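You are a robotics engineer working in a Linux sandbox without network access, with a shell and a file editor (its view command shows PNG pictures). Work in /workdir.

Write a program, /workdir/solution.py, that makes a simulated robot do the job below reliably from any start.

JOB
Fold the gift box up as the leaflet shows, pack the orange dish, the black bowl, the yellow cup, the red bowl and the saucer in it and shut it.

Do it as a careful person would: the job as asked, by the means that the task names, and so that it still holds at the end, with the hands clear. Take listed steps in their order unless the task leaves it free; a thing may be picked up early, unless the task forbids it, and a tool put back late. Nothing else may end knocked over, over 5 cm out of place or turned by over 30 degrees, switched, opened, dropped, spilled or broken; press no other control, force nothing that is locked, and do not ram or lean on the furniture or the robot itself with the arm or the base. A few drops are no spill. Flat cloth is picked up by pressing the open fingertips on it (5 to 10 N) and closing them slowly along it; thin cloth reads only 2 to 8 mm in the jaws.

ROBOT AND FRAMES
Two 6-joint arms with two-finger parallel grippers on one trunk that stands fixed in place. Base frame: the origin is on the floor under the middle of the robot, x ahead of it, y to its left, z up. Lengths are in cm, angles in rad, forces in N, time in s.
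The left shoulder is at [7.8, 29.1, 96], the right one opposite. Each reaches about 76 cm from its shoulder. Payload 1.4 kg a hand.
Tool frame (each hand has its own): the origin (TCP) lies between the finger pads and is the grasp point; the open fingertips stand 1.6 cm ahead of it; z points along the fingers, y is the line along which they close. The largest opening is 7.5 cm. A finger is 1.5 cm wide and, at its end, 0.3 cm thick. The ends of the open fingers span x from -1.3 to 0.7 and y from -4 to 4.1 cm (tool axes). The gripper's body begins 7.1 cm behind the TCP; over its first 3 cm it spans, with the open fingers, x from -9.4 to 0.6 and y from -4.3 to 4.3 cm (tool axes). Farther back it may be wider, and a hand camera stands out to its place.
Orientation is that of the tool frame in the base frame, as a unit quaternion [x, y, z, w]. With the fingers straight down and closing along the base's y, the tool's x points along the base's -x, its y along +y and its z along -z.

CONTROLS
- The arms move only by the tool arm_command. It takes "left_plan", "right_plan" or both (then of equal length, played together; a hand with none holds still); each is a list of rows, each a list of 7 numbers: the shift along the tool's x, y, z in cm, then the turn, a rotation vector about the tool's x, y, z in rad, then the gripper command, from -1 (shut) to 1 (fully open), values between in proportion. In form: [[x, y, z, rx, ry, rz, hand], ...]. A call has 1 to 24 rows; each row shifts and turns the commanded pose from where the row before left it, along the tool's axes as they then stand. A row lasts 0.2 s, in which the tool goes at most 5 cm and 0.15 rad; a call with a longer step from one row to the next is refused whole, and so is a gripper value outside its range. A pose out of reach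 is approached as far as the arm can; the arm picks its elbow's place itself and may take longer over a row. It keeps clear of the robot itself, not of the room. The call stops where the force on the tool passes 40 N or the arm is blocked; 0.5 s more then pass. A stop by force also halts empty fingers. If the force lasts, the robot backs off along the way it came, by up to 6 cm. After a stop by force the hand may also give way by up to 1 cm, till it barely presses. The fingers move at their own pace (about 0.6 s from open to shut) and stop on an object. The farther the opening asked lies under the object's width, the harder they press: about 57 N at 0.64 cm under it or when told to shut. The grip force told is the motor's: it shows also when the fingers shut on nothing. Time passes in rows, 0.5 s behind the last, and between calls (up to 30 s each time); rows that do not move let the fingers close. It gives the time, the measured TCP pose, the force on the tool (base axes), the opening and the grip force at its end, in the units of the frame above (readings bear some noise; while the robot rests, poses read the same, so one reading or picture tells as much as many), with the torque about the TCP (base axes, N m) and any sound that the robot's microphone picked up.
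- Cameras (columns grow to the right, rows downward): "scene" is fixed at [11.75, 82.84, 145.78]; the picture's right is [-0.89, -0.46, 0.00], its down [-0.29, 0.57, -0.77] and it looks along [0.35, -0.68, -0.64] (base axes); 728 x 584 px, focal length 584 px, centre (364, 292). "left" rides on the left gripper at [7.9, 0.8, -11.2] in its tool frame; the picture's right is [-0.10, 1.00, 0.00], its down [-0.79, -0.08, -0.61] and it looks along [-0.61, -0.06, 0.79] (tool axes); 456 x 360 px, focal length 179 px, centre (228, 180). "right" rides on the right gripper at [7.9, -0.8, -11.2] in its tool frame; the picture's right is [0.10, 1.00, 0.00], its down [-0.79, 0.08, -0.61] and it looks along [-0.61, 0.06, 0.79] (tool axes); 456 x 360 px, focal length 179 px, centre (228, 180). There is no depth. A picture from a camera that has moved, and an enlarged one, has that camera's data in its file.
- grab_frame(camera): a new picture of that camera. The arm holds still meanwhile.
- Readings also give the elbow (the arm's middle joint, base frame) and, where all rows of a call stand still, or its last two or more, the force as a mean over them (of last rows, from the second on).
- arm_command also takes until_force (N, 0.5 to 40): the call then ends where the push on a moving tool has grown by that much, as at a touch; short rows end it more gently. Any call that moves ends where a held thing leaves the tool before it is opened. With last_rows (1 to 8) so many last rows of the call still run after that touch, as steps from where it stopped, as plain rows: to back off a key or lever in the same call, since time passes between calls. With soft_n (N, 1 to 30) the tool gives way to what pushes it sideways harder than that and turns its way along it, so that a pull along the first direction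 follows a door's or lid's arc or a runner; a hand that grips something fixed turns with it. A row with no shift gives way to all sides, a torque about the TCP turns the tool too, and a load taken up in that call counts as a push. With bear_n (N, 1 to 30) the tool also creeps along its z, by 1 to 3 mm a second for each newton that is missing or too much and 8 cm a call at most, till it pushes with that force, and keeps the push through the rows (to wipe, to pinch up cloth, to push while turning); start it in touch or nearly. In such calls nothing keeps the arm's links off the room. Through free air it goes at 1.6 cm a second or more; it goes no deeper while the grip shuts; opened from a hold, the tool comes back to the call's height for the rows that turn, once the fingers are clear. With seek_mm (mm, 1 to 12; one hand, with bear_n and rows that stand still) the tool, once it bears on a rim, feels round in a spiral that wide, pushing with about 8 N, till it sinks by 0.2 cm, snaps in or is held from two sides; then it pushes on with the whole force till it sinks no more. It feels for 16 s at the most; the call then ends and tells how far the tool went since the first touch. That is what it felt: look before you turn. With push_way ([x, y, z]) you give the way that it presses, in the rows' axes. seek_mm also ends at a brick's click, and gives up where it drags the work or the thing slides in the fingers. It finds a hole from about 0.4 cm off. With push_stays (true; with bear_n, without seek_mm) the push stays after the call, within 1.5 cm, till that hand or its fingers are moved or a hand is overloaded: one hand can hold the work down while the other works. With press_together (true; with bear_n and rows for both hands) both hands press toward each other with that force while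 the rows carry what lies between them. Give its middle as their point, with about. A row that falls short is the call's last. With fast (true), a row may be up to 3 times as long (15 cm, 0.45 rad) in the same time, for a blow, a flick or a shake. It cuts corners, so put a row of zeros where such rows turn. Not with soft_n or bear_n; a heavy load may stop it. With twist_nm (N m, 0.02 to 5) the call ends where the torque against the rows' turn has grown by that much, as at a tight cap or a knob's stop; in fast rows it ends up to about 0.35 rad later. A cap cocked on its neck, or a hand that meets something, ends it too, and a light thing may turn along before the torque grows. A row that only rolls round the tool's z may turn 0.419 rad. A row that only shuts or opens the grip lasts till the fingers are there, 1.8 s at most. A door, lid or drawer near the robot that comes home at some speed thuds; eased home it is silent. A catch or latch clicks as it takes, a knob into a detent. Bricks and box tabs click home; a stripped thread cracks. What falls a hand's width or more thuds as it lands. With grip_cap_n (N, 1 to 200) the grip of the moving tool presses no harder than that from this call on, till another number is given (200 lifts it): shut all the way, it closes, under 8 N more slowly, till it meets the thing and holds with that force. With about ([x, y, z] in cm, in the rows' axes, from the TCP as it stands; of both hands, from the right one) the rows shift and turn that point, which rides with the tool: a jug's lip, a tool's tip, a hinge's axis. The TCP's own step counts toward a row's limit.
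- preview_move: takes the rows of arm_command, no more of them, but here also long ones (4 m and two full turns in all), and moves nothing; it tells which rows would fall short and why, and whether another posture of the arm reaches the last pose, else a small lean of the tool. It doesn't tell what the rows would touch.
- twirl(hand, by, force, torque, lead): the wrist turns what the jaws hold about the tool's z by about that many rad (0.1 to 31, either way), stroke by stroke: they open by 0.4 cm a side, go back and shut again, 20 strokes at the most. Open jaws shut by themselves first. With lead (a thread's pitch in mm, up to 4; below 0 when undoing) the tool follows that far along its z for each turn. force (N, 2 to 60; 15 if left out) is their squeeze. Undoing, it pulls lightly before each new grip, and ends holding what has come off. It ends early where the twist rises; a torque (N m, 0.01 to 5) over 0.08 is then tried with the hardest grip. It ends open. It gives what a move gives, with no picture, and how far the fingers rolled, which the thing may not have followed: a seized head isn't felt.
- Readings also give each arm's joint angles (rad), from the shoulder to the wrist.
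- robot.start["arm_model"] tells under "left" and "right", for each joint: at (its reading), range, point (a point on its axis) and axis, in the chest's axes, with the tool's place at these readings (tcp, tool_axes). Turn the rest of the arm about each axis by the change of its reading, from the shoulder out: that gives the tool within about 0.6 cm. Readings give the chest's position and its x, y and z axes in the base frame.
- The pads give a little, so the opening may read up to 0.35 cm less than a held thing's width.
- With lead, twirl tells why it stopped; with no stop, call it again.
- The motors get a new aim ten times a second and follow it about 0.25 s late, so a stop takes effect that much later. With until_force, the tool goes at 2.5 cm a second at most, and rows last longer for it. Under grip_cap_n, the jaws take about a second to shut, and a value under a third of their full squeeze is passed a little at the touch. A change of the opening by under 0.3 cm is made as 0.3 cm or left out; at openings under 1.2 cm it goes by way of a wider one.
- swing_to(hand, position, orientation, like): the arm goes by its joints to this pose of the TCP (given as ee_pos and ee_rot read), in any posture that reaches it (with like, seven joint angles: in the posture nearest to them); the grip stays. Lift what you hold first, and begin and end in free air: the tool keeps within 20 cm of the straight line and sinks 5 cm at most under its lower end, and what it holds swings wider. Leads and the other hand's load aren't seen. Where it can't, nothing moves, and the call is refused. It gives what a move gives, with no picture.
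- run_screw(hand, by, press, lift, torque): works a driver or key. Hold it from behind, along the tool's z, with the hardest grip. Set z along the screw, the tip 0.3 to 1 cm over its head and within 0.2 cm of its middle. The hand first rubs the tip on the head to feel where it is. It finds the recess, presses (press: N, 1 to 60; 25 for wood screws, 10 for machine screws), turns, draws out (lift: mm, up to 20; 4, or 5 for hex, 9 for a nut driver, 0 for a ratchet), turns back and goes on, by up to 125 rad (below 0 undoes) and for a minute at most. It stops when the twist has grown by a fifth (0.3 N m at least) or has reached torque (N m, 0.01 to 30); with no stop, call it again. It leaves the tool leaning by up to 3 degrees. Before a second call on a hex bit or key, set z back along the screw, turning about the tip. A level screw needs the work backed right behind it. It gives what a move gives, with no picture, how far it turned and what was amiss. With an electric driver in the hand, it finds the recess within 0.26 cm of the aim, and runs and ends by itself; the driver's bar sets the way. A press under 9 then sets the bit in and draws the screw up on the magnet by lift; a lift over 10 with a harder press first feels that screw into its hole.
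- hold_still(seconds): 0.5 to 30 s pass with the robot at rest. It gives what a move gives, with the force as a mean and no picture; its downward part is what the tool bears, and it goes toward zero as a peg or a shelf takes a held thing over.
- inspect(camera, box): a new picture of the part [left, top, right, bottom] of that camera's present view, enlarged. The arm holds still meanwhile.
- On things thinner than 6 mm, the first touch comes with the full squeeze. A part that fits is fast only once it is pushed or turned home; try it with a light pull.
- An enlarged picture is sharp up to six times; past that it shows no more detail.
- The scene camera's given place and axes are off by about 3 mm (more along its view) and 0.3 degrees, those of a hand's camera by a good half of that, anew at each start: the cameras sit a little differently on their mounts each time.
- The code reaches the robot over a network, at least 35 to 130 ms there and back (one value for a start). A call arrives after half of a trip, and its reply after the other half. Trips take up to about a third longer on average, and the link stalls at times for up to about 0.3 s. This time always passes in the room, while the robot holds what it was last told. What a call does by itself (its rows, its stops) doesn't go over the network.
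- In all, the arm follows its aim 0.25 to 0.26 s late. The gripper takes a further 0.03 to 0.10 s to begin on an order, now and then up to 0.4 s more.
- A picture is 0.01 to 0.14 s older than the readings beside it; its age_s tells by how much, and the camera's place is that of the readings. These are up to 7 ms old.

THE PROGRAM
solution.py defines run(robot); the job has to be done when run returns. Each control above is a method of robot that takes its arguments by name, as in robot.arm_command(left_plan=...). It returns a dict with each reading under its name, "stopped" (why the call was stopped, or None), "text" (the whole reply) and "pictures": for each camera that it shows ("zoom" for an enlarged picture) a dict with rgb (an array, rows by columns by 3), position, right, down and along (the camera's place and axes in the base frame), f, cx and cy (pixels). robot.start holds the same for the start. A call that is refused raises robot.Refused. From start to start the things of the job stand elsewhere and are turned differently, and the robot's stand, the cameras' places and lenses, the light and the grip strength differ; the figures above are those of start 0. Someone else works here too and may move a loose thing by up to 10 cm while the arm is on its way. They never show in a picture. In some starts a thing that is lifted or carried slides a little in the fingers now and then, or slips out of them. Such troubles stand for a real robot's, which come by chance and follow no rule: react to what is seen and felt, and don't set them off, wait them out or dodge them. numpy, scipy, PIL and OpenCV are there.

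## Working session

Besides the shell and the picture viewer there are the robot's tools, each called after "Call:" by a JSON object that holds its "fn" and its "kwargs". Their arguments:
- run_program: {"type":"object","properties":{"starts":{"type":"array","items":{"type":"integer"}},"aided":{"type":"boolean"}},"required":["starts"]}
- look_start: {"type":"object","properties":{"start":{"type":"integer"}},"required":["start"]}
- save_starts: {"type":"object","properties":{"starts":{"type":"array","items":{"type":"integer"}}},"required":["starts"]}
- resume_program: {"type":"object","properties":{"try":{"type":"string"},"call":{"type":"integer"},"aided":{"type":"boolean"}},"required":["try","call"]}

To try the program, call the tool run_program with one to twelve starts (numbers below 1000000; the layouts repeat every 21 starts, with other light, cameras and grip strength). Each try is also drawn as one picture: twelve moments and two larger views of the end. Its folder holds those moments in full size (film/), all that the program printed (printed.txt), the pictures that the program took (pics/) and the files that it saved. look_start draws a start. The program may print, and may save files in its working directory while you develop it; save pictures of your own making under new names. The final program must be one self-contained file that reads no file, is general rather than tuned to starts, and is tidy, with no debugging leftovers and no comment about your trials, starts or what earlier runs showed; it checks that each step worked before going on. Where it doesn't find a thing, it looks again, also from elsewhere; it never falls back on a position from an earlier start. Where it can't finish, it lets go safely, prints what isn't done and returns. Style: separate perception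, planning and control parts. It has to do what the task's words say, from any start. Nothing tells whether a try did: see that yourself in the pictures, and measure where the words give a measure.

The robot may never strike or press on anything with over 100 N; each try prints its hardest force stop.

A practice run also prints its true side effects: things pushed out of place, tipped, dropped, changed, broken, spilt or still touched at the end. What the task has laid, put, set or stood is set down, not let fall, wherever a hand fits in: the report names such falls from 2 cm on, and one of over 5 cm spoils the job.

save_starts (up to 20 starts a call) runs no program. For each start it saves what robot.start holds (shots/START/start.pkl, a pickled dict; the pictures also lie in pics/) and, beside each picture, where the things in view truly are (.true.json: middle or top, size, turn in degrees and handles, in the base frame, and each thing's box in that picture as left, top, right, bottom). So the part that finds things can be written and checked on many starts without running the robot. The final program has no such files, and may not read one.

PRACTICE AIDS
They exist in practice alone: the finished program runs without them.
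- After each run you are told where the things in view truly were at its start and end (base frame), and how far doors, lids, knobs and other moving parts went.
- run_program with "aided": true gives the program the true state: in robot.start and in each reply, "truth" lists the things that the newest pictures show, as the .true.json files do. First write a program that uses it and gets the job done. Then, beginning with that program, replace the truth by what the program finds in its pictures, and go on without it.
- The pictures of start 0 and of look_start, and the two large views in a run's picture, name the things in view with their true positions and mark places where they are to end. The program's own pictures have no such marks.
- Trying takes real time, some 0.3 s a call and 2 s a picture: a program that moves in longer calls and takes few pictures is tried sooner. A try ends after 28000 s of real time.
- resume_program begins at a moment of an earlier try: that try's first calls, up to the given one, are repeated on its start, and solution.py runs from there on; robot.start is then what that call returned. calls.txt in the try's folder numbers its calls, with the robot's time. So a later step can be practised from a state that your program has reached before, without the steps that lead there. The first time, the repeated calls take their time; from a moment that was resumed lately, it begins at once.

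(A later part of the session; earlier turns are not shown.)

```bash
cd /workdir; cat src/e_control.py; cat src/f_job.py
```

```text
# ======================================================================================
# Control
# ======================================================================================

class Arm:
    """One arm: turns goals into rows, allowing for its calibration, friction and softness."""

    def __init__(self, hand, belief, reply):
        self.hand, self.belief = hand, belief
        self.q = None
        self.read(reply)
        self.aim = self.q.copy()            # joint angles last commanded
        self.aim_pose = self.read_pose
        self.sag = np.zeros(6)              # lag at rest that is neither friction nor load
        self.heading = np.zeros(6)          # the way each joint last went
        self.grip = self.opening
        self.goal = Goal(self.point(), self.pose()[1])

    def read(self, reply):
        q = np.array(reply[self.hand + "_joint angles"])[[0, 1, 3, 4, 5, 6]]
        if self.q is not None:
            self.belief.arm_moved(self.hand, q - self.q)
        self.q = q
        self.read_pose = (np.array(reply[self.hand + "_ee_pos"]),
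                          Rotation.from_quat(reply[self.hand + "_ee_rot"]).as_matrix())
        self.opening = reply[self.hand + "_opening"]
        self.squeeze = reply[self.hand + "_grasp_force"]
        self.wrench = np.array([*reply[self.hand + "_wrist_force"], *reply[self.hand + "_moment"]])

    @property
    def strain(self):
        """Each joint's lag behind its command: its torque over its stiffness."""
        return self.aim - self.q - self.sag

    def twist_per_state(self):
        return self.belief.arm_twist(self.hand, self.q, self.strain)

    def pose(self):
        """The true TCP and orientation, as far as they are known."""
        twist = self.twist_per_state() @ self.belief.mean
        return self.read_pose[0] + twist[:3], turn(twist[3:]) @ self.read_pose[1]

    def point(self, at=TIP):
        tcp, rot = self.pose()
        return tcp + rot @ at

    def load(self, at=TIP):
        """The force that the tool exerts at a point, from the joints' lag."""
        tcp, rot = self.read_pose
        per_newton = jacobian(self.hand, self.q, tcp + rot @ at)[:3].T / 100 / JOINT_STIFFNESS[:, None]
        lag = self.strain - JOINT_SLACK * self.heading
        return np.linalg.lstsq(per_newton / JOINT_SLACK[:, None], lag / JOINT_SLACK, rcond=None)[0]

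    def lag_for(self, q, goal):
        tcp, rot = forward(self.hand, q)
        return give(self.hand, q, tcp + rot @ goal.at, goal.force, goal.moment)

    def posture(self):
        """The joint angles of a faultless arm that had its tool where this one truly is."""
        q = inverse(self.hand, *self.pose())
        return q if joint_margin(q) > -0.2 else self.q

    def joints_for(self, goal, guess):
        """The readings at which the tool is truly at a goal, and the lag that exerts its load."""
        q = guess
        for _ in range(3):
            lag = self.lag_for(q, goal)
            twist = self.belief.arm_twist(self.hand, q, lag) @ self.belief.mean
            q = inverse(self.hand, goal.tcp - twist[:3], turn(-twist[3:]) @ goal.rot)
            if joint_margin(q) < -0.1:
                raise Setback(f"the {self.hand} hand can't reach {np.round(goal.point)}")
        return q, self.lag_for(q, goal)

    def waypoints(self, goals, step, turn_step):
        """Goals a row apart, from where the tool is."""
        last = self.goal.but(point=self.point(self.goal.at), rot=self.pose()[1])
        points = []
        for goal in goals:
            distance = np.linalg.norm(goal.point - last.tcp - last.rot @ goal.at)
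            count = math.ceil(max(1, distance / step, np.linalg.norm(rotvec_of(last.rot.T @ goal.rot)) / turn_step,
                                  np.linalg.norm(goal.force - last.force) / 6))
            points += [last.toward(goal, (i + 1) / count) for i in range(count)]
            last = goal
        return points

    def aims(self, goals, step, turn_step):
        """Joint commands with finger openings, one a row."""
        q, lag, aims = self.q, self.lag_for(self.q, self.goal), []
        for goal in self.waypoints(goals, step, turn_step):
            q_next, lag_next = self.joints_for(goal, q)
            self.heading = np.where(np.abs(q_next - q) > 0.0015, np.sign(q_next - q),
                                    np.where(np.abs(lag_next - lag) > 0.003, np.sign(lag_next - lag), self.heading))
            q, lag = q_next, lag_next
            if goal.opening is not None:
                self.grip = goal.opening
            aims.append((q + lag + self.sag + JOINT_SLACK * self.heading, self.grip))
        self.goal = goals[-1]
        return aims

    def rows(self, aims, limit=1):
        rows = []
        for aim, grip in aims:
            self.aim = np.clip(aim, JOINT_LOW, JOINT_HIGH)
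            (tcp, rot), (tcp_next, rot_next) = self.aim_pose, forward(self.hand, self.aim)
            spin = rotvec_of(rot.T @ rot_next)
            count = math.ceil(max(1, np.linalg.norm(tcp_next - tcp) / 4.9 / limit, np.linalg.norm(spin) / 0.148 / limit))
            for i in range(count):
                shift = (rot @ turn(spin * i / count)).T @ (tcp_next - tcp) / count
                rows.append([*shift.tolist(), *(spin / count).tolist(),
                             float(np.clip(2 * grip / FULL_OPENING - 1, -1, 1))])
            self.aim_pose = tcp_next, rot_next
        return rows

    def learn_sag(self):
        """After a move through free air, whatever lag friction doesn't explain is sag."""
        self.sag = np.clip(self.aim - self.q - JOINT_SLACK * self.heading, -0.06, 0.06)

    def infer_command(self):
        """The robot has not taken the rows as given; the motors' torque tells where its command is."""
        self.aim = self.q + self.sag - give(self.hand, self.q, self.read_pose[0], self.wrench[:3], 100 * self.wrench[3:])
        self.aim_pose = forward(self.hand, self.aim)
        self.goal = Goal(self.point(), self.pose()[1], force=self.load())

    def forget_command(self):
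        """The robot has set its commanded pose to the measured one."""
        self.aim, self.aim_pose = self.q.copy(), self.read_pose
        self.heading = np.zeros(6)
        self.goal = Goal(self.point(), self.pose()[1])


class Rig:
    """Both arms and the cameras."""

    def __init__(self, robot):
        self.robot = robot
        self.belief = Belief()
        self.arms = {hand: Arm(hand, self.belief, robot.start) for hand in HANDS}
        self.scene_picture = robot.start["pictures"]["scene"]
        self.clicks = 0

    @property
    def box(self):
        return self.belief.box

    def call(self, name, **arguments):
        reply = getattr(self.robot, name)(**arguments)
        if "left_joint angles" in reply:
            for arm in self.arms.values():
                arm.read(reply)
        self.clicks += reply["text"].partition("heard:")[2].partition("\n")[0].count("click")
        return reply

    def play(self, plans, **options):
        """Sends rows, which have to be played to their end."""
        length = max(len(rows) for rows in plans.values())
        for rows in plans.values():
            rows += [[0.0] * 6 + rows[-1][6:]] * (length - len(rows))
        for first in range(0, length, 24):
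            reply = self.call("arm_command", **options,
                              **{hand + "_plan": rows[first:first + 24] for hand, rows in plans.items()})
            if reply["stopped"]:
                for hand in plans:
                    self.arms[hand].forget_command()
                raise Setback(reply["stopped"])
            if "out of reach" in reply["text"]:
                for hand in plans:
                    self.arms[hand].infer_command()
                raise Setback("a move fell short")

    def move(self, goals, speed=10.0, free=False, dwell=0, **options):
        """Takes hands through lists of goals at about that many cm a second."""
        plans = {}
        for hand, path in goals.items():
            arm = self.arms[hand]
            aims = arm.aims(path, speed * 0.2, min(0.13, speed * 0.025))
            plans[hand] = arm.rows(aims + aims[-1:] * dwell)
        self.play(plans, **options)
        if free:
            for hand in goals:
                self.arms[hand].learn_sag()

    def settle(self, hand, goal, tolerance=0.25, speed=10.0):
        """Moves through free air and corrects until the tool is at the goal."""
        arm = self.arms[hand]
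        for _ in range(3):
            self.move({hand: [goal]}, speed, free=True)
            if (np.linalg.norm(arm.point(goal.at) - goal.point) < tolerance
                    and np.linalg.norm(rotvec_of(arm.pose()[1].T @ goal.rot)) < tolerance / 10):
                break

    def view(self, camera, picture=None):
        """A picture with its camera corrected and the robot's own parts masked."""
        if picture is None:
            picture = self.call("grab_frame", camera=camera)["pictures"][camera]
        if camera == "scene":
            matrix = np.zeros((6, len(self.belief.mean)))
            matrix[:, Belief.SCENE] = np.eye(6)
            view = View(picture, np.array(picture["position"], float), matrix)
        else:
            view = View(picture, self.arms[camera].read_pose[0], self.arms[camera].twist_per_state())
        view.correct(self.belief.mean)
        for hand, arm in self.arms.items():
            tcp, rot = arm.pose()
            hulls = [hull @ rot.T + tcp for hull in hand_hulls(arm.opening)]
            if hand == camera:
                hulls = hulls[:-2]
            else:
                hulls += link_hulls(hand, arm.q)
            for hull in hulls:
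                view.hide(hull, 0.15 if hand == camera else 0.5)
        return view

    def scene_close_up(self, centre, radius):
        """An enlarged view from the scene camera."""
        whole = self.view("scene", self.scene_picture)
        pixel, depth = whole.project(centre)
        height, width = whole.hidden.shape
        half = min(radius * whole.f / depth / height * 2, 1.0) * vec(width, height) / 2
        pixel = np.clip(pixel, half, vec(width, height) - half)
        window = [int(v) for v in (*(pixel - half), *(pixel + half))]
        return self.view("scene", self.call("inspect", camera="scene", box=window)["pictures"]["zoom"])



# ======================================================================================
# Control: moving about and looking
# ======================================================================================

class Motion:
    """Moves that all tasks are made of."""

    def __init__(self, robot):
        self.rig, self.room = Rig(robot), Room()
        self.planner, self.arms, self.belief = Planner(self.room), self.rig.arms, self.rig.belief

    @property
    def box(self):
        return self.belief.box

    def balls(self, hand):
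        return arm_balls(hand, self.arms[hand].posture(), self.arms[hand].opening)

    def clearance(self, hand, opening, held=None):
        return self.planner.clearance(hand, opening, self.box, self.balls(OTHER[hand]), held)

    def travel(self, hand, goal, held=None):
        """Takes a hand through free air to a goal; the jaws stay as they are if they hold a dish."""
        route = self.planner.route(hand, self.arms[hand].posture(), inverse(hand, goal.tcp, goal.rot),
                                   self.clearance(hand, goal.opening, held))
        self.rig.move({hand: [step.but(opening=None if held else goal.opening) for step in route]},
                      16 if held else 22, free=True)

    def rest(self, hand):
        goal = Goal(vec(27, 44 * HANDS[hand], TABLE + 24), DOWN, TIP, FULL_OPENING)
        if np.linalg.norm(self.arms[hand].point() - goal.point) > 5:
            self.travel(hand, goal)

    def lift(self, hand, height, opening=0.0):
        """Takes the load off a hand, opens it slowly and raises it."""
        arm = self.arms[hand]
        goal = unloaded(arm.goal).but(point=arm.point(arm.goal.at))
        path = [goal] + [goal.but(opening=part * opening) for part in (0.5, 0.7, 0.85, 1, 1) if opening]
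        self.insist(hand, path + [path[-1].but(height * UP)], 10, free=True)

    def insist(self, hand, path, speed, against=None, **options):
        """Follows a path under load, while a hand that holds the box takes up half of the sideways push.

        Jaws that close round a turning panel may be taken for a lost grip; the path then goes on.
        """
        arm = self.arms[hand]
        for stops in itertools.count():
            goals = {hand: path}
            if against:
                goals[OTHER[hand]] = [against.but(force=against.force - goal.force * vec(0.5, 0.5, 0)) for goal in path]
            try:
                return self.rig.move(goals, speed, **options)
            except Setback as setback:
                if "left the tool" not in str(setback) or stops == 4:
                    raise
            misses = [np.linalg.norm(arm.point(goal.at) - goal.point) for goal in path]
            path = path[min(int(np.argmin(misses)) + 1, len(path) - 1):]

    def land(self, hand, goal):
        """Brings a hand down on a spot, anew if friction in its joints has put it aside, and then loads it."""
        arm, offset = self.arms[hand], np.zeros(3)
        for _ in range(3):
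            self.rig.settle(hand, unloaded(goal).but(offset + UP), 0.2, 8)
            self.insist(hand, [unloaded(goal).but(offset), goal.but(offset, force=0.2 * goal.force, moment=0.2 * goal.moment)],
                        4, dwell=1)
            miss = (arm.point(goal.at) - goal.point) * vec(1, 1, 0)
            if np.linalg.norm(miss) < 0.35:
                break
            offset -= 0.8 * miss
        self.insist(hand, [goal.but(offset)], 4, dwell=1)

    def wait(self, seconds):
        self.rig.call("hold_still", seconds=seconds)

    def let_go_of_all(self):
        """Frees both hands from whatever they touch, the less loaded one first."""
        for arm in sorted(self.arms.values(), key=lambda arm: arm.goal.force[2], reverse=True):
            for back, up in ((4, 4), (0, 6), (2, 0)):
                here = Goal(arm.point(), arm.pose()[1])
                if here.point[2] > TABLE + 22:
                    break
                try:
                    openings = np.minimum(arm.opening + vec(0.2, 0.5, 0.8, 1.2, 1.6), FULL_OPENING)
                    path = [here] + [here.but(opening=opening) for opening in openings] + [here.backed(back)]
                    self.insist(arm.hand, path + [path[-1].but(up * UP)], 6, free=True)
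                    break
                except Setback as setback:
                    print(f"backing off: {setback}")


class Looking(Motion):
    """Keeps the beliefs about the box, the room and the dishes up to date."""

    SIGHTS = [(48, -38), (48, 38), (30, -25), (30, 25), (64, -25), (64, 25), (35, -52), (35, 52), (45, -5), (45, 5)]

    def picture(self, camera):
        return self.rig.scene_close_up(self.box.point((0, 6, 0)), 30) if camera == "scene" else self.rig.view(camera)
< truncated lines 323-510 >
...ig.settle(hand, unloaded(landing).but(UP), 0.2, 8)
        self.insist(hand, [unloaded(landing), landing], 4, dwell=1)
        self.insist(hand, task.stroke(crease, crease.rest), 1.5, grip_cap_n=200, dwell=1)
        self.wait(4)
        crease.rest = max(crease.rest, kept_angle(task.name, task.peak))
        path = task.stroke(crease, crease.rest)[::-1] + [task.goal(crease, crease.rest, 1.0)]
        self.insist(hand, path + [unloaded(path[-1]), unloaded(path[-1]).backed(5).but(UP)], 6)
        self.expect(task.name, crease.rest, 8 * DEG, 0.6)
        for child in NAMES:
            if PANELS[child].parent == task.name:
                self.belief.loosen(child, 3 * DEG)
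        self.review(hand, [task.name])

    def swing(self, task):
        hand, style = self.get_ready(task, 5)
        crease = task.section(self.box, style)
        self.rig.settle(hand, task.astride(crease, 3.2), 0.3, 8)
        taken = crease.rest + task.AHEAD
        path = [task.astride(crease, 1.4), crease.grip(taken, task.OUT, 0.6), crease.grip(taken, task.OUT)]
        path += [crease.grip(angle, task.OUT) for angle in steps(taken, task.peak, 7 * DEG)]
        self.insist(hand, path, 6, grip_cap_n=200)
        self.wait(4)
        crease.rest = max(crease.rest, kept_angle(task.name, task.peak))
        path = [crease.grip(angle, task.OUT) for angle in steps(task.peak, crease.rest, 7 * DEG)]
        path += [crease.grip(crease.rest, task.OUT, opening) for opening in steps(0.3, 2.7, 0.6)]
        self.insist(hand, path + [path[-1].but(6 * UP)], 8)
        self.lift(OTHER[hand], 6)
        self.expect(task.name, crease.rest, 10 * DEG, 0.3)
        self.belief.loosen(PANELS[task.name].parent, 2 * DEG)
        self.review(hand, [task.name])

    def review_front(self, hand, *guesses):
        """Tells which of some shapes, each three angles and their spread in degrees, the front wall has taken."""
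        self.belief.loosen_place(0.4)
        guesses = [(with_front(self.box, *guess[:3]), dict.fromkeys(FRONT, guess[3] * DEG)) for guess in guesses]
        self.belief.expect_angles(*guesses[0])
        self.review(hand, FRONT[:1], guesses)

    def raise_front(self, task):
        hand, style = self.get_ready(task, 4)
        holder, box = self.arms[OTHER[hand]].goal, self.box
        self.rig.settle(hand, unloaded(task.goals(box, style)[0]), 0.4, 8)
        first, *_, last = task.angles(box)
        path = [task.goal(box, style, angle) for angle in (first, *steps(first, last, 4 * DEG))]
        self.insist(hand, path, 6, holder, grip_cap_n=200)
        self.wait(4)
        path = [unloaded(task.goal(box, style, angle)) for angle in steps(last, 70 * DEG, 6 * DEG)]
        self.insist(hand, path + [path[-1].backed(6)], 8, holder)
        self.lift(OTHER[hand], 8)
        self.review_front(hand, (50, 5, 22, 6), (*task.rest(box), 6))

    def break_top(self, task):
        hand, style = self.get_ready(task, 8)
        box, first = self.box, self.box.fold("inner wall")
        astride = task.astride(box, style, first, 2.2)
        self.rig.move({hand: [astride.backed(6.5)]}, 8, free=True)
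        self.rig.settle(hand, astride.backed(1.5), 0.15, 8)
        self.insist(hand, [astride.backed(1.5).but(opening=1.3), astride.but(opening=1.3)], 4, dwell=1, grip_cap_n=200)
        self.insist(hand, [task.goal(box, style, first)], 4, dwell=3)
        self.insist(hand, [task.goal(box, style, angle) for angle in steps(first, task.peak, 4 * DEG)], 5)
        self.wait(5)
        rest = first + kept_angle("wall top", task.peak - first)
        path = [unloaded(task.goal(box, style, angle)) for angle in steps(task.peak, rest, 5 * DEG)]
        path += [task.astride(box, style, rest, opening) for opening in steps(0.6, 2.4, 0.45)]
        self.insist(hand, path + [path[-1].backed(7)], 7)
        self.review_front(hand, (50, 45, 20, 8), (50, 15, 50, 8))

    def tuck(self, task):
        hand, style = self.get_ready(task, 5)
        holder, box = self.arms[OTHER[hand]].goal, self.box
        self.rig.settle(hand, unloaded(task.goals(box, style)[0]), 0.4, 8)
        first, *_, last = task.angles(box)
        path = [task.goal(box, style, angle) for angle in (first, *steps(first, last, 4 * DEG))]
        self.insist(hand, path, 5, holder, grip_cap_n=200)
        self.insist(hand, [path[-1].but(opening=0.0)], 5, holder, dwell=4)
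        path = [task.pinch(box, style, *stage) for stage in ((3.0, 1.9, 3), (2.0, 2.15, 4), (1.0, 2.4, 4))]
        self.insist(hand, path, 4, holder, dwell=2)
        path = [task.pinch(box, style, 1.0, max(width, 1.0), 0).but(opening=width)
                for width in (2.0, 1.6, 1.2, 0.8, 0.0) for _ in range(4)]
        self.insist(hand, path, 4, holder, dwell=2)
        path = [path[-1].but(opening=opening) for opening in steps(0.6, 2.6, 0.4)]
        self.insist(hand, path + [path[-1].but(8 * UP)], 7, holder)
        self.lift(OTHER[hand], 8)
        self.review_front(hand, (90, 76, 103, 3), (52, 51, 43, 8))

    def seat(self, task):
        hand, style = self.get_ready(task, 4)
        goal = task.goals(self.box, style)[0]
        self.rig.settle(hand, unloaded(goal).but(UP), 0.2)
        self.insist(hand, [goal.but(force=-press * UP) for press in (4, 8, 12, 16, 20, 25) for _ in range(3)], 4)
        self.lift(hand, 6)
        self.belief.locked = self.rig.clicks >= 2
        if self.belief.locked:
            self.review_front(hand, (90, 90, 90, 1.5))
        else:
            self.review_front(hand, (90, 76, 103, 3), (52, 51, 43, 8))

    def review_lid(self, hand, *guesses):
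        """Tells which of some shapes, each the back wall's and the lid's angle and their spread, the lid has taken."""
        self.belief.loosen_place(0.4)
        names = ["back wall", "lid"]
        guesses = [(self.box.copy(**dict(zip(names, vec(*guess[:2]) * DEG))), dict.fromkeys(names, guess[2] * DEG))
                   for guess in guesses]
        self.belief.expect_angles(*guesses[0])
        self.review(hand, names[1:], guesses)

    def lift_lid(self, task):
        hand, style = self.get_ready(task, 6)
        box, first = self.box, self.box.fold("back wall")
        astride = task.goal(box, style, first, 2.4)
        self.rig.move({hand: [astride.backed(4.5)]}, 8, free=True)
        self.rig.settle(hand, astride, 0.3, 8)
        self.insist(hand, [astride.but(opening=1.0), astride.but(opening=0.0)], 5, dwell=4, grip_cap_n=16)
        self.insist(hand, [task.goal(box, style, angle) for angle in steps(first, task.peak, 4 * DEG)], 7)
        self.wait(4)
        rest = 13 * DEG
        box = box.folded("back wall", rest)
        path = [unloaded(task.goal(box, style, angle)) for angle in steps(task.peak, rest, 5 * DEG)]
        path += [task.goal(box, style, rest, opening) for opening in (0.6, 1.2, 2.4)]
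        self.insist(hand, path + [path[-1].backed(6)], 8)
        self.lift(OTHER[hand], 8, task.holding.opening)
        self.belief.loosen("flap", 5 * DEG)
        self.review_lid(hand, (12, 5, 6))

    def sweep(self, task, box, first, last, speed=8):
        self.insist(task.way.hand, [task.goal(box, task.way.style, angle) for angle in steps(first, last, 3 * DEG)], speed)

    def push_lid(self, task):
        hand, style = self.get_ready(task, 5)
        box = self.box
        self.rig.settle(hand, unloaded(task.goals(box, style)[0]), 0.4, 8)
        self.sweep(task, box, task.rest(box), task.peak)
        self.wait(4)
        path = [unloaded(task.goal(box, style, angle)) for angle in steps(task.peak, 44 * DEG, 4 * DEG)]
        self.insist(hand, path + [path[-1].backed(6)], 8)
        self.lift(OTHER[hand], 8, task.holding.opening)
        self.review_lid(hand, (46, 8, 7), (box.fold("back wall") / DEG, box.fold("lid") / DEG, 6))

    def shut(self, task):
        hand, style = self.get_ready(task, 5)
        box, other, horn = self.box, OTHER[hand], task.holding

        def lean(first, last, slack, press):
            return [horn.leaning(box, task.holder.style, angle, slack, press) for angle in steps(first, last, 6 * DEG)]

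        def bear(angle, press):
            self.insist(hand, [task.goal(box, style, angle).but(force=-press * UP)], 4, dwell=2)

        self.rig.settle(hand, unloaded(task.goals(box, style)[0]), 0.4, 8)
        self.sweep(task, box, task.rest(box), task.UPRIGHT)
        self.insist(other, lean(0, 0, 0.35, 0) + lean(0, horn.WIDE, 0.35, 0) + lean(horn.WIDE, horn.WIDE, 0, 3), 5)
        self.sweep(task, box, task.UPRIGHT, task.LANDED, 6)
        bear(task.LANDED, 2)
        self.insist(other, lean(horn.WIDE, horn.STEEP, 0.1, 2), 3, dwell=1)
        for angle in steps(task.LANDED, task.GUIDED, 4.5 * DEG):
            bear(angle, 3)
        path = lean(horn.STEEP, 45 * DEG, 0.4, 0)
        self.insist(other, path + [path[-1].backed(2), path[-1].backed(7)], 5)
        for press in (4, 8):
            bear(task.peak, press)
        self.wait(4)
        self.lift(hand, 15)
        self.wait(8)
        self.review_lid(hand, (90, 90, 2), (75, 60, 10), (60, 40, 10))


# ======================================================================================
# Control: the dishes
# ======================================================================================

class Packing(Looking):
    GRIP = 20.0

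    def spot_dish(self, hand, name, around, half):
        """Where the hand's camera sees a dish on the level of a point near it; None if it doesn't."""
        view = self.rig.view(hand)
        centre, score = find_dish(view, colour_kinds(view), DISHES[name], around, (half, half))
        return centre if score > 0.45 else None

    def take(self, task):
        """Picks a dish up, after feeling the table beside it."""
        name, hand, (_, heading, *grip) = task.name, task.taken.hand, task.taken.style
        arm, planned, heading = self.arms[hand], self.room.dishes[name], heading + self.box.yaw
        taking = task.taking(self.box, planned)
        self.rest(OTHER[hand])
        self.travel(hand, taking.goal(planned, heading, *grip).backed(6))
        centre = self.spot_dish(hand, name, planned, 13)
        if centre is None:
            del self.room.dishes[name]
            raise Changed(f"the {name} isn't where it was")
        self.room.dishes[name] = centre
        if np.linalg.norm(centre - planned) > 3:
            raise Changed(f"the {name} isn't where it was")
        goal = taking.goal(centre, heading, *grip)
        self.rig.settle(hand, goal.backed(3), 0.2, 8)
        centre = self.spot_dish(hand, name, centre, 2)
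        if centre is None:
            raise Setback(f"the {name} can't be seen from close by")
        goal = taking.goal(centre, heading, *grip)
        touch = goal.but((TABLE - lowest_tip(goal.tcp, goal.rot, goal.opening)) * UP, force=-4 * UP)
        self.insist(hand, [goal.backed(2), goal, touch], 4, dwell=1)
        centre[2] = lowest_tip(*arm.pose(), arm.opening)
        felt = self.spot_dish(hand, name, centre, 1.5)
        goal = taking.goal(centre if felt is None else felt, heading, *grip)
        self.insist(hand, [goal], 4, dwell=1)
        self.insist(hand, [goal.but(opening=0.0)], 4, dwell=6, grip_cap_n=self.GRIP)
        self.check_grip(task)
        self.rig.move({hand: [goal.but(7 * UP, opening=0.0)]}, 8, free=True)
        return hand

    def check_grip(self, task):
        if not task.width - 0.9 < self.arms[task.way.hand].opening < task.width + 0.5:
            raise Setback(f"the {task.name} isn't in the hand")

    def put(self, task):
        """Takes a dish to the task's spot and sets it down; returns where it is seen then."""
        hand, name = self.take(task), task.name
        arm, style = self.arms[hand], task.way.style
        self.check_grip(task)
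        self.travel(hand, task.goals(self.box, style)[1], name)
        self.check_grip(task)
        if name in self.room.dishes and isinstance(task, Pack):
            view = self.rig.view(hand)
            view.hide(arm.point(TIP - UP) + (DISHES[name].points - UP) * 1.3, 0.3)
            self.belief.update(view)
        goal = task.goals(self.box, style)[0].but(opening=None)
        self.rig.settle(hand, goal.but(3 * UP), 0.2, 8)
        self.insist(hand, [goal.but(UP), goal, goal.but(force=-3.5 * UP)], 3, dwell=1)
        down = goal.but(point=arm.point(goal.at), force=-UP)
        path = [down.but(opening=opening) for opening in steps(arm.opening, task.opening, 0.4) for _ in range(2)]
        self.insist(hand, path, 4, dwell=2)
        self.insist(hand, [unloaded(path[-1]).but(height * UP) for height in (0, 2.5, 7)], 5, free=True)
        del self.room.dishes[name]
        return self.spot_dish(hand, name, self.box.point(style[0]), 3)

    def park(self, task):
        centre = self.put(task)
        if centre is not None:
            self.room.dishes[task.name] = centre

    def pack(self, task):
        centre = self.put(task)
        if centre is not None:
            self.belief.contents[task.name] = self.box.local(centre)


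# ======================================================================================
# The job
# ======================================================================================

class Job(Folding, Packing):
    SKILLS = {Prise: Folding.prise, Bend: Folding.bend, Carry: Folding.carry, Flatten: Folding.flatten,
              Swing: Folding.swing, Raise: Folding.raise_front, Break: Folding.break_top, Tuck: Folding.tuck,
              Seat: Folding.seat, Lift: Folding.lift_lid, Push: Folding.push_lid, Shut: Folding.shut,
              Park: Packing.park, Draw: Packing.park, Pack: Packing.pack}
    ATTEMPTS = 8

    def __init__(self, robot):
        super().__init__(robot)
        self.attempts = Counter()

    def begin(self):
        self.survey()
        self.planner.pick_first_side(self.box)

    def carry_out(self, task):
        """Makes one attempt at a task, and takes stock if it goes wrong."""
        self.attempts[str(task)] += 1
        if self.attempts[str(task)] > self.ATTEMPTS:
            raise Failed(f"no attempt to {task} has worked")
        try:
            self.SKILLS[type(task)](self, task)
        except Changed as change:
            print(f"{task}: {change}")
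            self.let_go_of_all()
            return
        except Setback as setback:
            print(f"{task}: {setback}")
            self.let_go_of_all()
            self.belief.loosen_place(1.5)
            names = [name for name in task.touched if not (self.belief.locked and name in FRONT)]
            for name in names:
                self.belief.loosen(name, 15 * DEG)
            self.review(task.way.hand, names)
        self.planner.note(task)

    def work(self):
        while True:
            self.seek_dishes()
            task = self.planner.plan(self.box)
            if task is None:
                break
            self.carry_out(task)
        for hand in HANDS:
            self.rest(hand)
```

```bash
cd /workdir; sed -n 95,295p src/f_job.py
```

```text
    SIGHTS = [(48, -38), (48, 38), (30, -25), (30, 25), (64, -25), (64, 25), (35, -52), (35, 52), (45, -5), (45, 5)]

    def picture(self, camera):
        return self.rig.scene_close_up(self.box.point((0, 6, 0)), 30) if camera == "scene" else self.rig.view(camera)

    def look(self, hand, guesses=()):
        """Takes pictures until one shows the box, with the hand's own camera first; returns those taken, if one did."""
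        views = []
        for camera in (hand, "scene", OTHER[hand]):
            views.append(self.picture(camera))
            if self.belief.recognise(views[-1], guesses) if guesses else self.belief.update(views[-1]):
                return views
        for view in views:
            if self.belief.find_again(view):
                self.belief.update(self.picture(hand))
                return views
        return None

    def go_to_see(self, hand, target, bearing=0.0):
        """Takes a hand to where its camera sees a point; returns whether there is such a place."""
        self.rest(OTHER[hand])
        goal = self.planner.lookout(hand, target, bearing, self.clearance(hand, FULL_OPENING))
        if goal:
            self.travel(hand, goal)
        return goal is not None

    def review(self, hand, names, guesses=()):
        """Looks, from elsewhere if need be, until the box's place and some of its creases are known."""
        def known():
            return seen and not set(names) & set(self.belief.unsure())

        seen = self.look(hand, guesses)
        if seen and not known():
            self.belief.update(self.picture("scene"))
        for hand, bearing in itertools.product((hand, OTHER[hand]), (0, 45 * DEG, -45 * DEG)):
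            if known():
                return
            target = np.mean([self.box.hinge(name)[0] for name in names] + [self.box.point((0, 0, 0))], 0)
            if self.go_to_see(hand, target, bearing):
                seen = self.look(hand, () if seen else guesses) or seen
        if not seen:
            raise Setback("the box isn't as expected")

    def survey(self):
        """Finds the box, the table and the leaflet, from the first pictures and, where they don't do, from others."""
        views = [self.rig.view(camera, self.rig.robot.start["pictures"][camera]) for camera in ("scene", *HANDS)]
        views = [view for view in views if self.belief.update(view)]
        for hand, aside in itertools.product(HANDS, (8, -8, 0)):
            if len(views) >= 2:
                break
            arm = self.arms[hand]
            self.rig.move({hand: [Goal(vec(28, (22 + aside) * HANDS[hand], TABLE + 27), DOWN, TIP, arm.grip)]}, 15, free=True)
            views += [view for view in map(self.rig.view, ("scene", hand)) if self.belief.update(view)]
        self.room.survey(views, self.box)
        if self.room.outline is None:
            raise Failed("the box isn't to be seen")
        self.room.find_dishes(views, DISHES)

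    def seek_dishes(self):
        """Looks all over the table for the dishes whose places aren't known."""
        for x, y in self.SIGHTS:
            lost = [name for name in DISHES if name not in self.room.dishes and name not in self.belief.contents]
            hand = "left" if y > 0 else "right"
            if lost and self.go_to_see(hand, vec(x, y, TABLE)):
                views = [self.rig.view(hand), self.rig.view("scene")]
                self.belief.update(views[0])
                self.room.find_dishes(views, lost)
        for name in DISHES:
            if name not in self.room.dishes and name not in self.belief.contents:
                raise Failed(f"the {name} isn't to be seen")

    def confirm(self, hand, planned, names=()):
        """Looks once more before the hand sets to work: things may have been moved while it was on its way."""
        dishes, views = dict(self.room.dishes), self.look(hand)
        if not views:
            raise Setback("the box isn't as expected")
        if (np.linalg.norm((self.box.place - planned.place) * vec(1, 1, 12)) > 2.5
                or any(abs(self.box.fold(name) - planned.fold(name)) > 12 * DEG for name in names)):
            raise Changed("the box isn't as planned")
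        near = [name for name in dishes if np.linalg.norm(dishes[name] - self.box.point((0, 6, 0))) < 35]
        for name in self.room.find_dishes(views[:1], near):
            if np.linalg.norm(self.room.dishes[name] - dishes[name]) > 4:
                raise Changed(f"the {name} isn't where it was")


# ======================================================================================
# Control: folding
# ======================================================================================

class Folding(Looking):
    """One method for each kind of task on the box."""

    def get_ready(self, task, height):
        """Brings the hands into place for a task; returns the working hand and its style."""
        planned, hand, style = self.box, task.way.hand, task.way.style
        if task.holder:
            self.hold(task.holding, task.holder, planned)
        else:
            self.rest(OTHER[hand])
        self.travel(hand, task.ready(task.goals(self.box, style)[0], height))
        self.confirm(hand, planned, [task.name])
        return hand, style

    def hold(self, holding, way, planned):
        hand, above = way.hand, unloaded(holding.goals(planned, way.style)[0]).but(5 * UP, opening=holding.opening)
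        if not balls_gap(arm_balls(hand, inverse(hand, above.tcp, above.rot)), self.balls(OTHER[hand])) > 7:
            self.rest(OTHER[hand])
        self.travel(hand, above)
        self.confirm(hand, planned)
        goal = holding.goals(self.box, way.style)[0]
        self.rig.settle(hand, unloaded(goal).but(holding.hover * UP, opening=holding.opening), 0.4)
        self.insist(hand, [unloaded(goal)] * 3 + [goal], 5, grip_cap_n=200)

    def expect(self, name, angle, spread, slide):
        """A panel has been let go at about an angle, and the box may have slid."""
        for crease in creases_of(name):
            self.belief.expect(crease, angle / len(creases_of(name)), spread if crease == name else 0.05)
        self.belief.loosen_place(slide)

    def catch(self, task, hand, style):
        """Closes the jaws on a lying panel till they hold it between its crease and its edge."""
        arm = self.arms[hand]
        for share in (0.35, 0.15, 0.5):
            crease = task.section(self.box, style)
            seated = crease.span - task.SEAT
            self.land(hand, task.landing(crease, 1.0, share))
            path = [task.landing(crease, gap, share) for gap in (0.75, 0.5, 0.25, 0.0)]
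            self.insist(hand, path + [path[-1].but(opening=seated - 0.33)], 4, dwell=3, grip_cap_n=200)
            if arm.squeeze > 8 and arm.opening > seated - 0.2:
                return crease
            path = [path[-1].but(opening=seated + gap, force=-6 * UP) for gap in (0.4, 0.8, 1.3)]
            self.insist(hand, path + [unloaded(path[-1]).but(3 * UP)], 6)
            self.belief.loosen_place(0.4)
            self.review(hand, [])
        raise Setback("the fingertips don't catch")

    def prise(self, task):
        hand, style = self.get_ready(task, 4)
        arm, crease = self.arms[hand], self.catch(task, hand, style)
        first, angle, peak = task.rolled(crease, crease.rest), crease.rest, crease.rest + crease.roll
        error = arm.point(first.at) - first.point
        while arm.squeeze > 1.5 and angle < peak:
            angles = steps(angle, min(angle + 23 * DEG, peak), 1.5 * DEG)
            self.insist(hand, [task.rolled(crease, a).but(error) for a in angles], 4, grip_cap_n=task.SQUEEZE)
            angle = angles[-1]
        if arm.squeeze > 1.5:
            self.wait(4)
        rest = max(crease.rest, kept_angle(task.name, angle))
        path = [task.rolled(crease, a).but(error, force=-10 * UP) for a in steps(angle, rest + 5 * DEG, 4 * DEG)]
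        path += [path[-1].but(opening=crease.span + gap, force=-6 * UP) for gap in (-0.2, 0.2, 0.6, 1.2)]
        self.insist(hand, path + [unloaded(path[-1]).but(4 * UP)], 6)
        self.expect(task.name, 0.8 * rest, 10 * DEG, 0.4)
        self.review(hand, [task.name])

    def take_edge(self, task):
        """Folds a raised panel to the task's peak and keeps hold of it."""
        hand, style = self.get_ready(task, 4.5)
        crease = task.section(self.box, style)
        bite = task.bite(crease)
        self.rig.settle(hand, crease.fork(crease.rest, bite, 0, 0.7, 0.7), speed=8)
        self.insist(hand, [crease.fork(crease.rest, bite, task.PRESS)], 4, dwell=2, grip_cap_n=200)
        self.insist(hand, [crease.fork(angle, bite, task.PRESS) for angle in steps(crease.rest, task.peak, 5 * DEG)], 5)
        return hand, style, bite

    def release_edge(self, task, hand, style, bite, box):
        """Lets a panel spring back slowly, so that it doesn't flick the box away."""
        rest = max(box.fold(task.name), kept_angle(task.name, task.peak))
        crease = task.section(box.folded(task.name, rest), style)
        path = [crease.fork(angle, bite, 4) for angle in steps(task.peak, rest, 6 * DEG)]
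        path += [crease.fork(rest, bite, 0, gap / 2, gap) for gap in steps(0, 1.6, 0.25)]
        self.insist(hand, path + [path[-1].but((bite + 3) * UP)], 7)
        self.expect(task.name, rest, 10 * DEG, 1.0)
        self.review(hand, [task.name])

    def bend(self, task):
        hand, style, bite = self.take_edge(task)
        self.wait(5)
        self.release_edge(task, hand, style, bite, self.box)

    def carry(self, task):
        hand, style, bite = self.take_edge(task)
        boxes = [self.box.placed(*place) for place in path_between(self.box.place, task.path[-1])]
        self.insist(hand, [task.section(box, style).fork(task.peak, bite, 4) for box in boxes], 6)
        for name, value, spread in zip(("x", "y", "yaw"), task.path[-1], (0.7, 0.7, 0.08)):
            self.belief.expect(name, value, spread)
        self.release_edge(task, hand, style, bite, boxes[-1])

    def flatten(self, task):
        hand, style = self.get_ready(task, 5)
        crease = task.section(self.box, style)
        landing = task.goal(crease, crease.rest, 0.6)
        self.rig.settle(hand, unloaded(landing).but(UP), 0.2, 8)
        self.insist(hand, [unloaded(landing), landing], 4, dwell=1)
        self.insist(hand, task.stroke(crease, crease.rest), 1.5, grip_cap_n=200, dwell=1)
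        self.wait(4)
        crease.rest = max(crease.rest, kept_angle(task.name, task.peak))
        path = task.stroke(crease, crease.rest)[::-1] + [task.goal(crease, crease.rest, 1.0)]
        self.insist(hand, path + [unloaded(path[-1]), unloaded(path[-1]).backed(5).but(UP)], 6)
        self.expect(task.name, crease.rest, 8 * DEG, 0.6)
        for child in NAMES:
```

```bash
cd /workdir; sed -n 1,430p src/d_plan.py
```

```text
# ======================================================================================
# Planning: the hand's poses for each operation
# ======================================================================================

NO_FORCE = np.zeros(3)
DOWN = axes(-UP, (-1, 0, 0))        # fingers down, camera toward the robot


class Goal:
    """Where a point of the tool is truly to be, and the force it is to exert there."""

    def __init__(self, point, rot, at=TIP, opening=None, force=NO_FORCE, moment=NO_FORCE):
        self.point, self.rot, self.at = np.asarray(point, float), rot, np.asarray(at, float)
        self.opening, self.force, self.moment = opening, np.asarray(force, float), np.asarray(moment, float)

    @property
    def tcp(self):
        return self.point - self.rot @ self.at

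    def but(self, shift=NO_FORCE, **changes):
        values = {**vars(self), **changes}
        values["point"] = values["point"] + shift
        return Goal(**values)

    def backed(self, distance):
        return self.but(-distance * self.rot[:, 2])

    def toward(self, other, part):
        """The goal a part of the way to another one."""
        start = self.tcp + self.rot @ other.at
        moment = self.moment + np.cross(self.point - start, self.force)
        return Goal(start + part * (other.point - start),
                    self.rot @ turn(part * rotvec_of(self.rot.T @ other.rot)), other.at,
                    other.opening, self.force + part * (other.force - self.force), moment + part * (other.moment - moment))


def unloaded(goal):
    return goal.but(force=NO_FORCE, moment=NO_FORCE)


class Section:
    """The cross-section of a crease at a place along it, with a hand that stands across it.

    The hand can be either way round (flip), lean along the crease and roll about it.
    """

    def __init__(self, box, name, along, flip, lean, roll=0.0):
        at, self.axis, self.out, self.up = box.hinge(creases_of(name)[0])
        self.name, self.rest, self.roll = name, box.fold(name), roll
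        self.origin = at + along * self.axis
        self.link = PANELS["wall top"].length if name == "inner wall" else 0.0
        self.length = INNER_WALL_DEPTH if name == "inner wall" else PANELS[name].length
        self.upright = turn(self.out * lean) @ axes(-self.up, flip * self.axis)
        self.outer = vec(0, np.sign(self.upright[:, 1] @ self.out), 0)
        self.corner = 0.5 * abs(math.sin(lean))         # a leaning fingertip's corner is lower by this

    def spin(self, angle):
        return turn(self.axis * angle)

    def on_panel(self, angle, out, up=0.0):
        return (self.origin + self.link * self.spin(angle / 2) @ self.out
                + self.spin(angle) @ (out * self.out + up * self.up))

    def edge(self, angle):
        """The outer corner of the panel's free edge."""
        return self.on_panel(angle, self.length, -CARD / 2)

    @property
    def span(self):
        """How far out the edge lies when the panel is at rest."""
        return (self.edge(self.rest) - self.origin) @ self.out

    def pinch(self, angle, width, opening, press=0.0, thrust=0.0, beside=0.0):
        """One fingertip on the card near the crease, the other width away at the edge, turned with the panel."""
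        foot = self.span + beside - width
        height = CARD / 2 + max(0.0, foot) * math.tan(self.rest)
        level = -math.atan2(height + CARD / 2, width)
        spin = self.spin(angle - self.rest)
        point = self.origin + spin @ (foot * self.out + (height + self.corner) * self.up)
        force = -press * UP - thrust * self.out
        moment = crease_moment(self.name, angle, self.rest) * self.axis + np.cross(self.origin - point, force)
        return Goal(point, spin @ self.spin(level) @ self.upright, TIP - self.outer * width / 2, opening, force, moment)

    def fork(self, angle, bite, press=0.0, inner_gap=0.0, outer_gap=0.0):
        """The jaws astride the panel, holding it at an angle unless there are gaps."""
        roll = max(0.0, angle - SQUARE)
        slant = angle - roll
        width = (bite * math.cos(slant) + CARD) / math.sin(slant)
        opening = min(width + inner_gap + outer_gap, FULL_OPENING)
        tip = self.edge(angle) + self.spin(roll) @ ((outer_gap - opening / 2) * self.out
                                                    + (self.corner - bite) * self.up)
        if inner_gap:
            return Goal(tip, self.spin(roll) @ self.upright, TIP, opening)
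        moment = crease_moment(self.name, angle, self.rest) * self.axis + np.cross(tip - self.origin, press * UP)
        return Goal(tip, self.spin(roll) @ self.upright, TIP, max(0.0, width - 0.35), -press * UP, moment)

    def clamp(self, angle, foot, roll, press, thrust, gap=0.0):
        """One fingertip on the card a foot inside the crease, the other finger holding the panel over at an angle."""
        low, slant = CARD / 2 + 0.25 * math.sin(roll), angle - roll
        if slant < SQUARE:
            width = self.length * math.cos(slant) + CARD / 2 + foot * math.cos(roll) - low * math.sin(roll)
        else:
            width = (CARD / 2 + foot * math.sin(angle) + low * math.cos(angle)) / math.sin(slant)
        width = min(width + gap, FULL_OPENING)
        point = self.origin - foot * self.out + (low + self.corner) * self.up
        moment = crease_moment(self.name, angle, self.rest) * self.axis
        return Goal(point, self.spin(roll) @ self.upright, TIP - self.outer * width / 2, width,
                    -press * UP - thrust * self.out, moment)

    def grip(self, angle, out, opening=0.0):
        """The jaws flat on the panel's faces, their tips that far out from the crease."""
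        moment = 0.0 if opening else crease_moment(self.name, angle, self.rest)
        return Goal(self.on_panel(angle, out), self.spin(angle - SQUARE) @ self.upright, TIP, opening,
                    moment=moment * self.axis)


INNER_WALL_DEPTH = 4.88         # between the tabs
LEANS = np.arange(-40, 41, 10) * DEG


class Task:
    """Something for one hand to do, in one of several styles.

    goals() gives the hand's main poses and shapes() the box's at each of them, touched the panels
    that the fingers may meet, and support() the points that need the table under them.  The planner
    sets way, and holder if the other hand has to hold the box.
    """

    name, touched, hands = "box", [], tuple(HANDS)
    holding = way = holder = None
    brush = 0.0         # how far the hand may push the card aside

    def __str__(self):
        return f"{type(self).__name__.lower()} the {self.name}"

    def shapes(self, box):
        return [box]

    def support(self, box, style):
        return [box.point((0, 0, 0))]


class Hold(Task):
    """Presses the box onto the table with shut fingers."""

    opening, hover = 0.0, 1.0

    def __init__(self, spots, press):
        self.spots, self.press = spots, press

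    def styles(self, box):
        leans = [vec(0, 0, 0)] + [rz(a) @ vec(22 * DEG, 0, 0) for a in np.arange(8) * 45 * DEG]
        lying = card_points(box.placed(0, 0, 0))
        lying = cKDTree(lying[lying[:, 2] < TABLE + 0.4, :2])
        spots = [spot for spot in self.spots if lying.query(spot)[0] < 0.9]
        return itertools.product(spots, leans, np.arange(6) * 60 * DEG)

    def awkwardness(self, style):
        return 0.5 * np.linalg.norm(style[1])

    def support(self, box, style):
        return [box.point((*style[0], 0))]

    def goals(self, box, style):
        spot, lean, spin = style
        rot = box.rot @ turn(lean) @ axes(-UP, rz(spin)[:, 0])
        return [Goal(box.point((*spot, CARD)), rot, TIP, 0.0, -self.press * UP)]


class Steady(Hold):
    """Keeps the box from sliding and tipping, with the front wall between the jaws."""

    touched = ["front wall", "wall top", "inner wall", "near front ear", "far front ear"]
    opening, hover = 2.6, 0.0

    def __init__(self):
        super().__init__([(x, -8.33) for x in (-4, 0, 4)], 8.0)

    def styles(self, box):
        return itertools.product(self.spots, [vec(0, lean, 0) for lean in LEANS], (0, math.pi))

    def goals(self, box, style):
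        spot, lean, spin = style
        rot = box.rot @ turn(lean) @ axes(-UP, rz(spin)[:, 0])
        return [Goal(box.point((*spot, 3.4)), rot, TIP, 0.0, -self.press * UP)]


class Fold(Task):
    """Takes a panel to a peak angle."""

    def __init__(self, name, peak):
        self.name, self.peak = name, peak
        self.panel = panel = PANELS[creases_of(name)[0]]
        rim = (PANELS[name].outline - panel.hinge[:2]) @ np.column_stack([panel.outward[:2], panel.axis[:2]])
        edge = rim[rim[:, 0] > rim[:, 0].max() - 0.01, 1]
        self.places = (-1.5, 0, 1.5) if name == "inner wall" else np.linspace(edge.min() + 2.5, edge.max() - 2.5, 3)

    def section(self, box, style):
        return Section(box, self.name, *style)

    def angles(self, box):
        return np.linspace(box.fold(self.name), self.peak, 4)

    def shapes(self, box):
        return [box.folded(self.name, angle) for angle in self.angles(box)]

    def outcome(self, box):
        return box.folded(self.name, max(box.fold(self.name), kept_angle(self.name, self.peak)))

    @property
    def touched(self):
        return creases_of(self.name)

    def styles(self, box):
        return itertools.product(self.places, (1, -1), LEANS)

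    def awkwardness(self, style):
        return abs(style[2]) + 0.02 * abs(style[0])

    def ready(self, goal, distance):
        """Where the hand waits before its first goal."""
        return unloaded(goal).but(distance * UP)


class Prise(Fold):
    """Lifts a panel off the table: one fingertip catches in the crease, the other takes the edge, the hand rolls."""

    PRESS, THRUST, SQUEEZE, ROLL = 19.0, 4.0, 16.0, 44 * DEG
    SEAT = 0.4          # the jaws read this much less than the panel's span when they have caught it

    def __init__(self, name, box):
        super().__init__(name, box.fold(name) + self.ROLL)

    def section(self, box, style):
        crease = super().section(box, style)
        crease.origin, crease.link = crease.origin + crease.link * crease.out, 0.0
        return crease

    def styles(self, box):
        return itertools.product(self.places, (1, -1), LEANS[2:-2], self.ROLL - vec(0, 6, 12, 18) * DEG)

    def awkwardness(self, style):
        return 3 * abs(style[2]) + 0.02 * abs(style[0]) + 7 * (self.ROLL - style[3])

    def support(self, box, style):
        crease = self.section(box, style)
        return [crease.origin, crease.edge(0) + crease.out]

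    def angles(self, box):
        return [box.fold(self.name), self.peak]

    def outcome(self, box):
        return box.copy(**{self.name: box.angles[self.name] + 18 * DEG})

    def goals(self, box, style):
        crease = self.section(box, style)
        return [self.landing(crease, 1.0), self.rolled(crease, crease.rest + crease.roll)]

    def landing(self, crease, gap, share=0.35):
        """Both fingertips pressed down; the outer one bears a share of it, on the table a gap away from the edge."""
        width = crease.span + 1.6 * gap - 0.15
        goal = crease.pinch(crease.rest, width, width - 0.1, self.PRESS, (1 - gap) * self.THRUST / 2, gap)
        return goal.but(moment=goal.moment - share * self.PRESS * width * crease.axis)

    def rolled(self, crease, angle):
        eased = ((angle - crease.rest) / self.ROLL) ** 2
        return crease.pinch(angle, crease.span - 0.25, crease.span - 1.2, self.PRESS - 5 * eased, self.THRUST * (1 - eased))


class Bend(Fold):
    """Folds a raised panel with one hand: the jaws close astride its edge and roll about the crease."""

    PRESS = 8.0

    def support(self, box, style):
        crease = self.section(box, style)
        return [crease.origin + k * crease.axis for k in (-2, 2)]

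    def bite(self, crease):
        return float(np.clip((crease.edge(crease.rest) - crease.origin) @ crease.up - 0.2, 1.3, 2.6))

    def angles(self, box):
        return [max(box.fold(self.name), 20 * DEG), min(SQUARE, self.peak), self.peak]

    def goals(self, box, style):
        crease = self.section(box, style)
        first, *others = self.angles(box)
        return [crease.fork(first, self.bite(crease), 0, 0.7, 0.7)] + [
            crease.fork(angle, self.bite(crease), self.PRESS) for angle in others]


class Carry(Bend):
    """Slides the box along a path of places, holding it by a raised side."""

    def __init__(self, name, box, path):
        super().__init__(name, box.fold(name) if box.fold(name) > 78 * DEG else SQUARE)
        self.path = path


class Flatten(Fold):
    """Folds an upright panel far over, so that it stays upright: one fingertip presses inside it, and the jaws close."""

    PRESS, THRUST = 18.0, 3.5

    def styles(self, box):
        return itertools.product(self.places, (1, -1), LEANS[1:-1], vec(28, 36, 45) * DEG)

    def awkwardness(self, style):
        return abs(style[2]) + 0.02 * abs(style[0]) + 2 * (45 * DEG - style[3])

    def support(self, box, style):
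        crease = self.section(box, style)
        return [crease.origin, crease.origin - self.foot(crease) * crease.out]

    def foot(self, crease):
        return min(4.6, FULL_OPENING - 0.75 - crease.length * math.cos(crease.rest - 6 * DEG))

    def goal(self, crease, angle, gap=0.0):
        roll = float(np.interp(angle / DEG, (65, 115), (6 * DEG, crease.roll)))
        thrust = self.THRUST * crease_moment(self.name, angle, crease.rest) / self.panel.strength
        return crease.clamp(angle, self.foot(crease), roll, self.PRESS, thrust, gap)

    def stroke(self, crease, first):
        """Goals up to the peak, as far apart as the jaws' least step."""
        goals = [self.goal(crease, self.peak)]
        for angle in steps(self.peak, first, DEG):
            goal = self.goal(crease, angle)
            if goal.opening > goals[-1].opening + 0.31:
                goals.append(goal)
        return goals[::-1]

    def goals(self, box, style):
        crease = self.section(box, style)
        first, *others = self.angles(box)
        return [self.goal(crease, first, 0.6)] + [self.goal(crease, angle) for angle in others]


class Swing(Fold):
    """Folds an ear: the jaws take it from above and turn about its upright crease."""

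    OUT, BITE, AHEAD = 4.2, 1.6, 22 * DEG
    holding = Hold([(-4, -4), (4, -4), (-4, 4), (4, 4), (0, 17), (0, 25), (0, -16.5)], 14.0)

    def styles(self, box):
        upward = np.sign(box.hinge(self.name)[1][2])
        return itertools.product([upward * (2.27 - self.BITE)], (1, -1), upward * SQUARE + LEANS[2:-2])

    def awkwardness(self, style):
        return abs(abs(style[2]) - SQUARE)

    def goals(self, box, style):
        crease = self.section(box, style)
        return [self.astride(crease, 3.2)] + [crease.grip(angle, self.OUT, 0.3) for angle in self.angles(box)[1:]]

    def astride(self, crease, opening):
        """The jaws start a little ahead in their turn, as the wrist's range is short."""
        goal = crease.grip(crease.rest, self.OUT, opening)
        return goal.but(rot=crease.spin(self.AHEAD) @ goal.rot)


FRONT = ["front wall", "wall top", "inner wall"]


def with_front(box, *degrees):
    return box.copy(**dict(zip(FRONT, vec(*degrees) * DEG)))


class Raise(Fold):
    """Pushes the front wall up, with a fingertip at the edge of the inner wall."""

    holding = Hold([(x, y) for x in (-3.5, 0, 3.5) for y in (0, 4)], 18.0)
    touched = Steady.touched
    OUT, ROLL = 2.4, -25 * DEG

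    def __init__(self, peak=130 * DEG):
        super().__init__("inner wall", peak)

    def styles(self, box):
        return itertools.product(self.places, (1, -1), LEANS[2:-2])

    def support(self, box, style):
        return [box.point((x, -8, 0)) for x in (-4, 4)]

    def stages(self, box):
        """Rows of the front wall's, wall top's and inner wall's angles, and the push inward and downward."""
        return [(*self.rest(box), 2, 0), (4, 6, 26, 3, -3), (20, 9, 34, 3, -2.5), (90, 8, 36, 3, 1)]

    def rest(self, box):
        return [box.angles[name] / DEG for name in FRONT]

    def outcome(self, box):
        return with_front(box, 50, 5, 22)

    def stage(self, box, angle):
        """The stage at which the inner wall has an angle to the table."""
        rows = np.array(self.stages(box))
        return [np.interp(angle / DEG, np.maximum.accumulate(rows[:, :3].sum(1)), column) for column in rows.T]

    def shape(self, box, angle):
        return with_front(box, *self.stage(box, angle)[:3])

    def angles(self, box):
        return np.linspace(sum(self.rest(box)) * DEG, self.peak, 4)

    def shapes(self, box):
        return [self.shape(box, angle) for angle in self.angles(box)]

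    def roll(self, angle):
        return self.ROLL

    def opening(self, angle, snug):
        return 0.0

    def goal(self, box, style, angle):
        wall, roll = Section(box, "front wall", *style), self.roll(angle)
        corner = self.shape(box, angle).hinge("inner wall")[0] + style[0] * wall.axis
        finger = wall.spin(max(angle, SQUARE + roll))
        tip = corner + wall.spin(angle) @ wall.out * INNER_WALL_DEPTH - finger @ wall.out * (INNER_WALL_DEPTH - self.OUT)
        tip += finger @ wall.out * max(0.0, TABLE + 0.3 - tip[2]) / math.cos(roll) + wall.corner * UP
        tip += np.interp(angle / DEG, (150, 210), (CARD, 0)) * wall.out - finger @ UP * CARD / 2
        opening = self.opening(angle, ((wall.origin - tip) @ wall.out + CARD / 2) / math.cos(roll))
        inward, down = self.stage(box, angle)[3:]
        return Goal(tip, wall.spin(roll) @ wall.upright, TIP - wall.outer * opening / 2, opening,
                    -inward * wall.out - down * UP)

    def goals(self, box, style):
        first, *others = [self.goal(box, style, angle) for angle in self.angles(box)]
        return [first.but(box.rot @ vec(0, -1.5, 0))] + others
```

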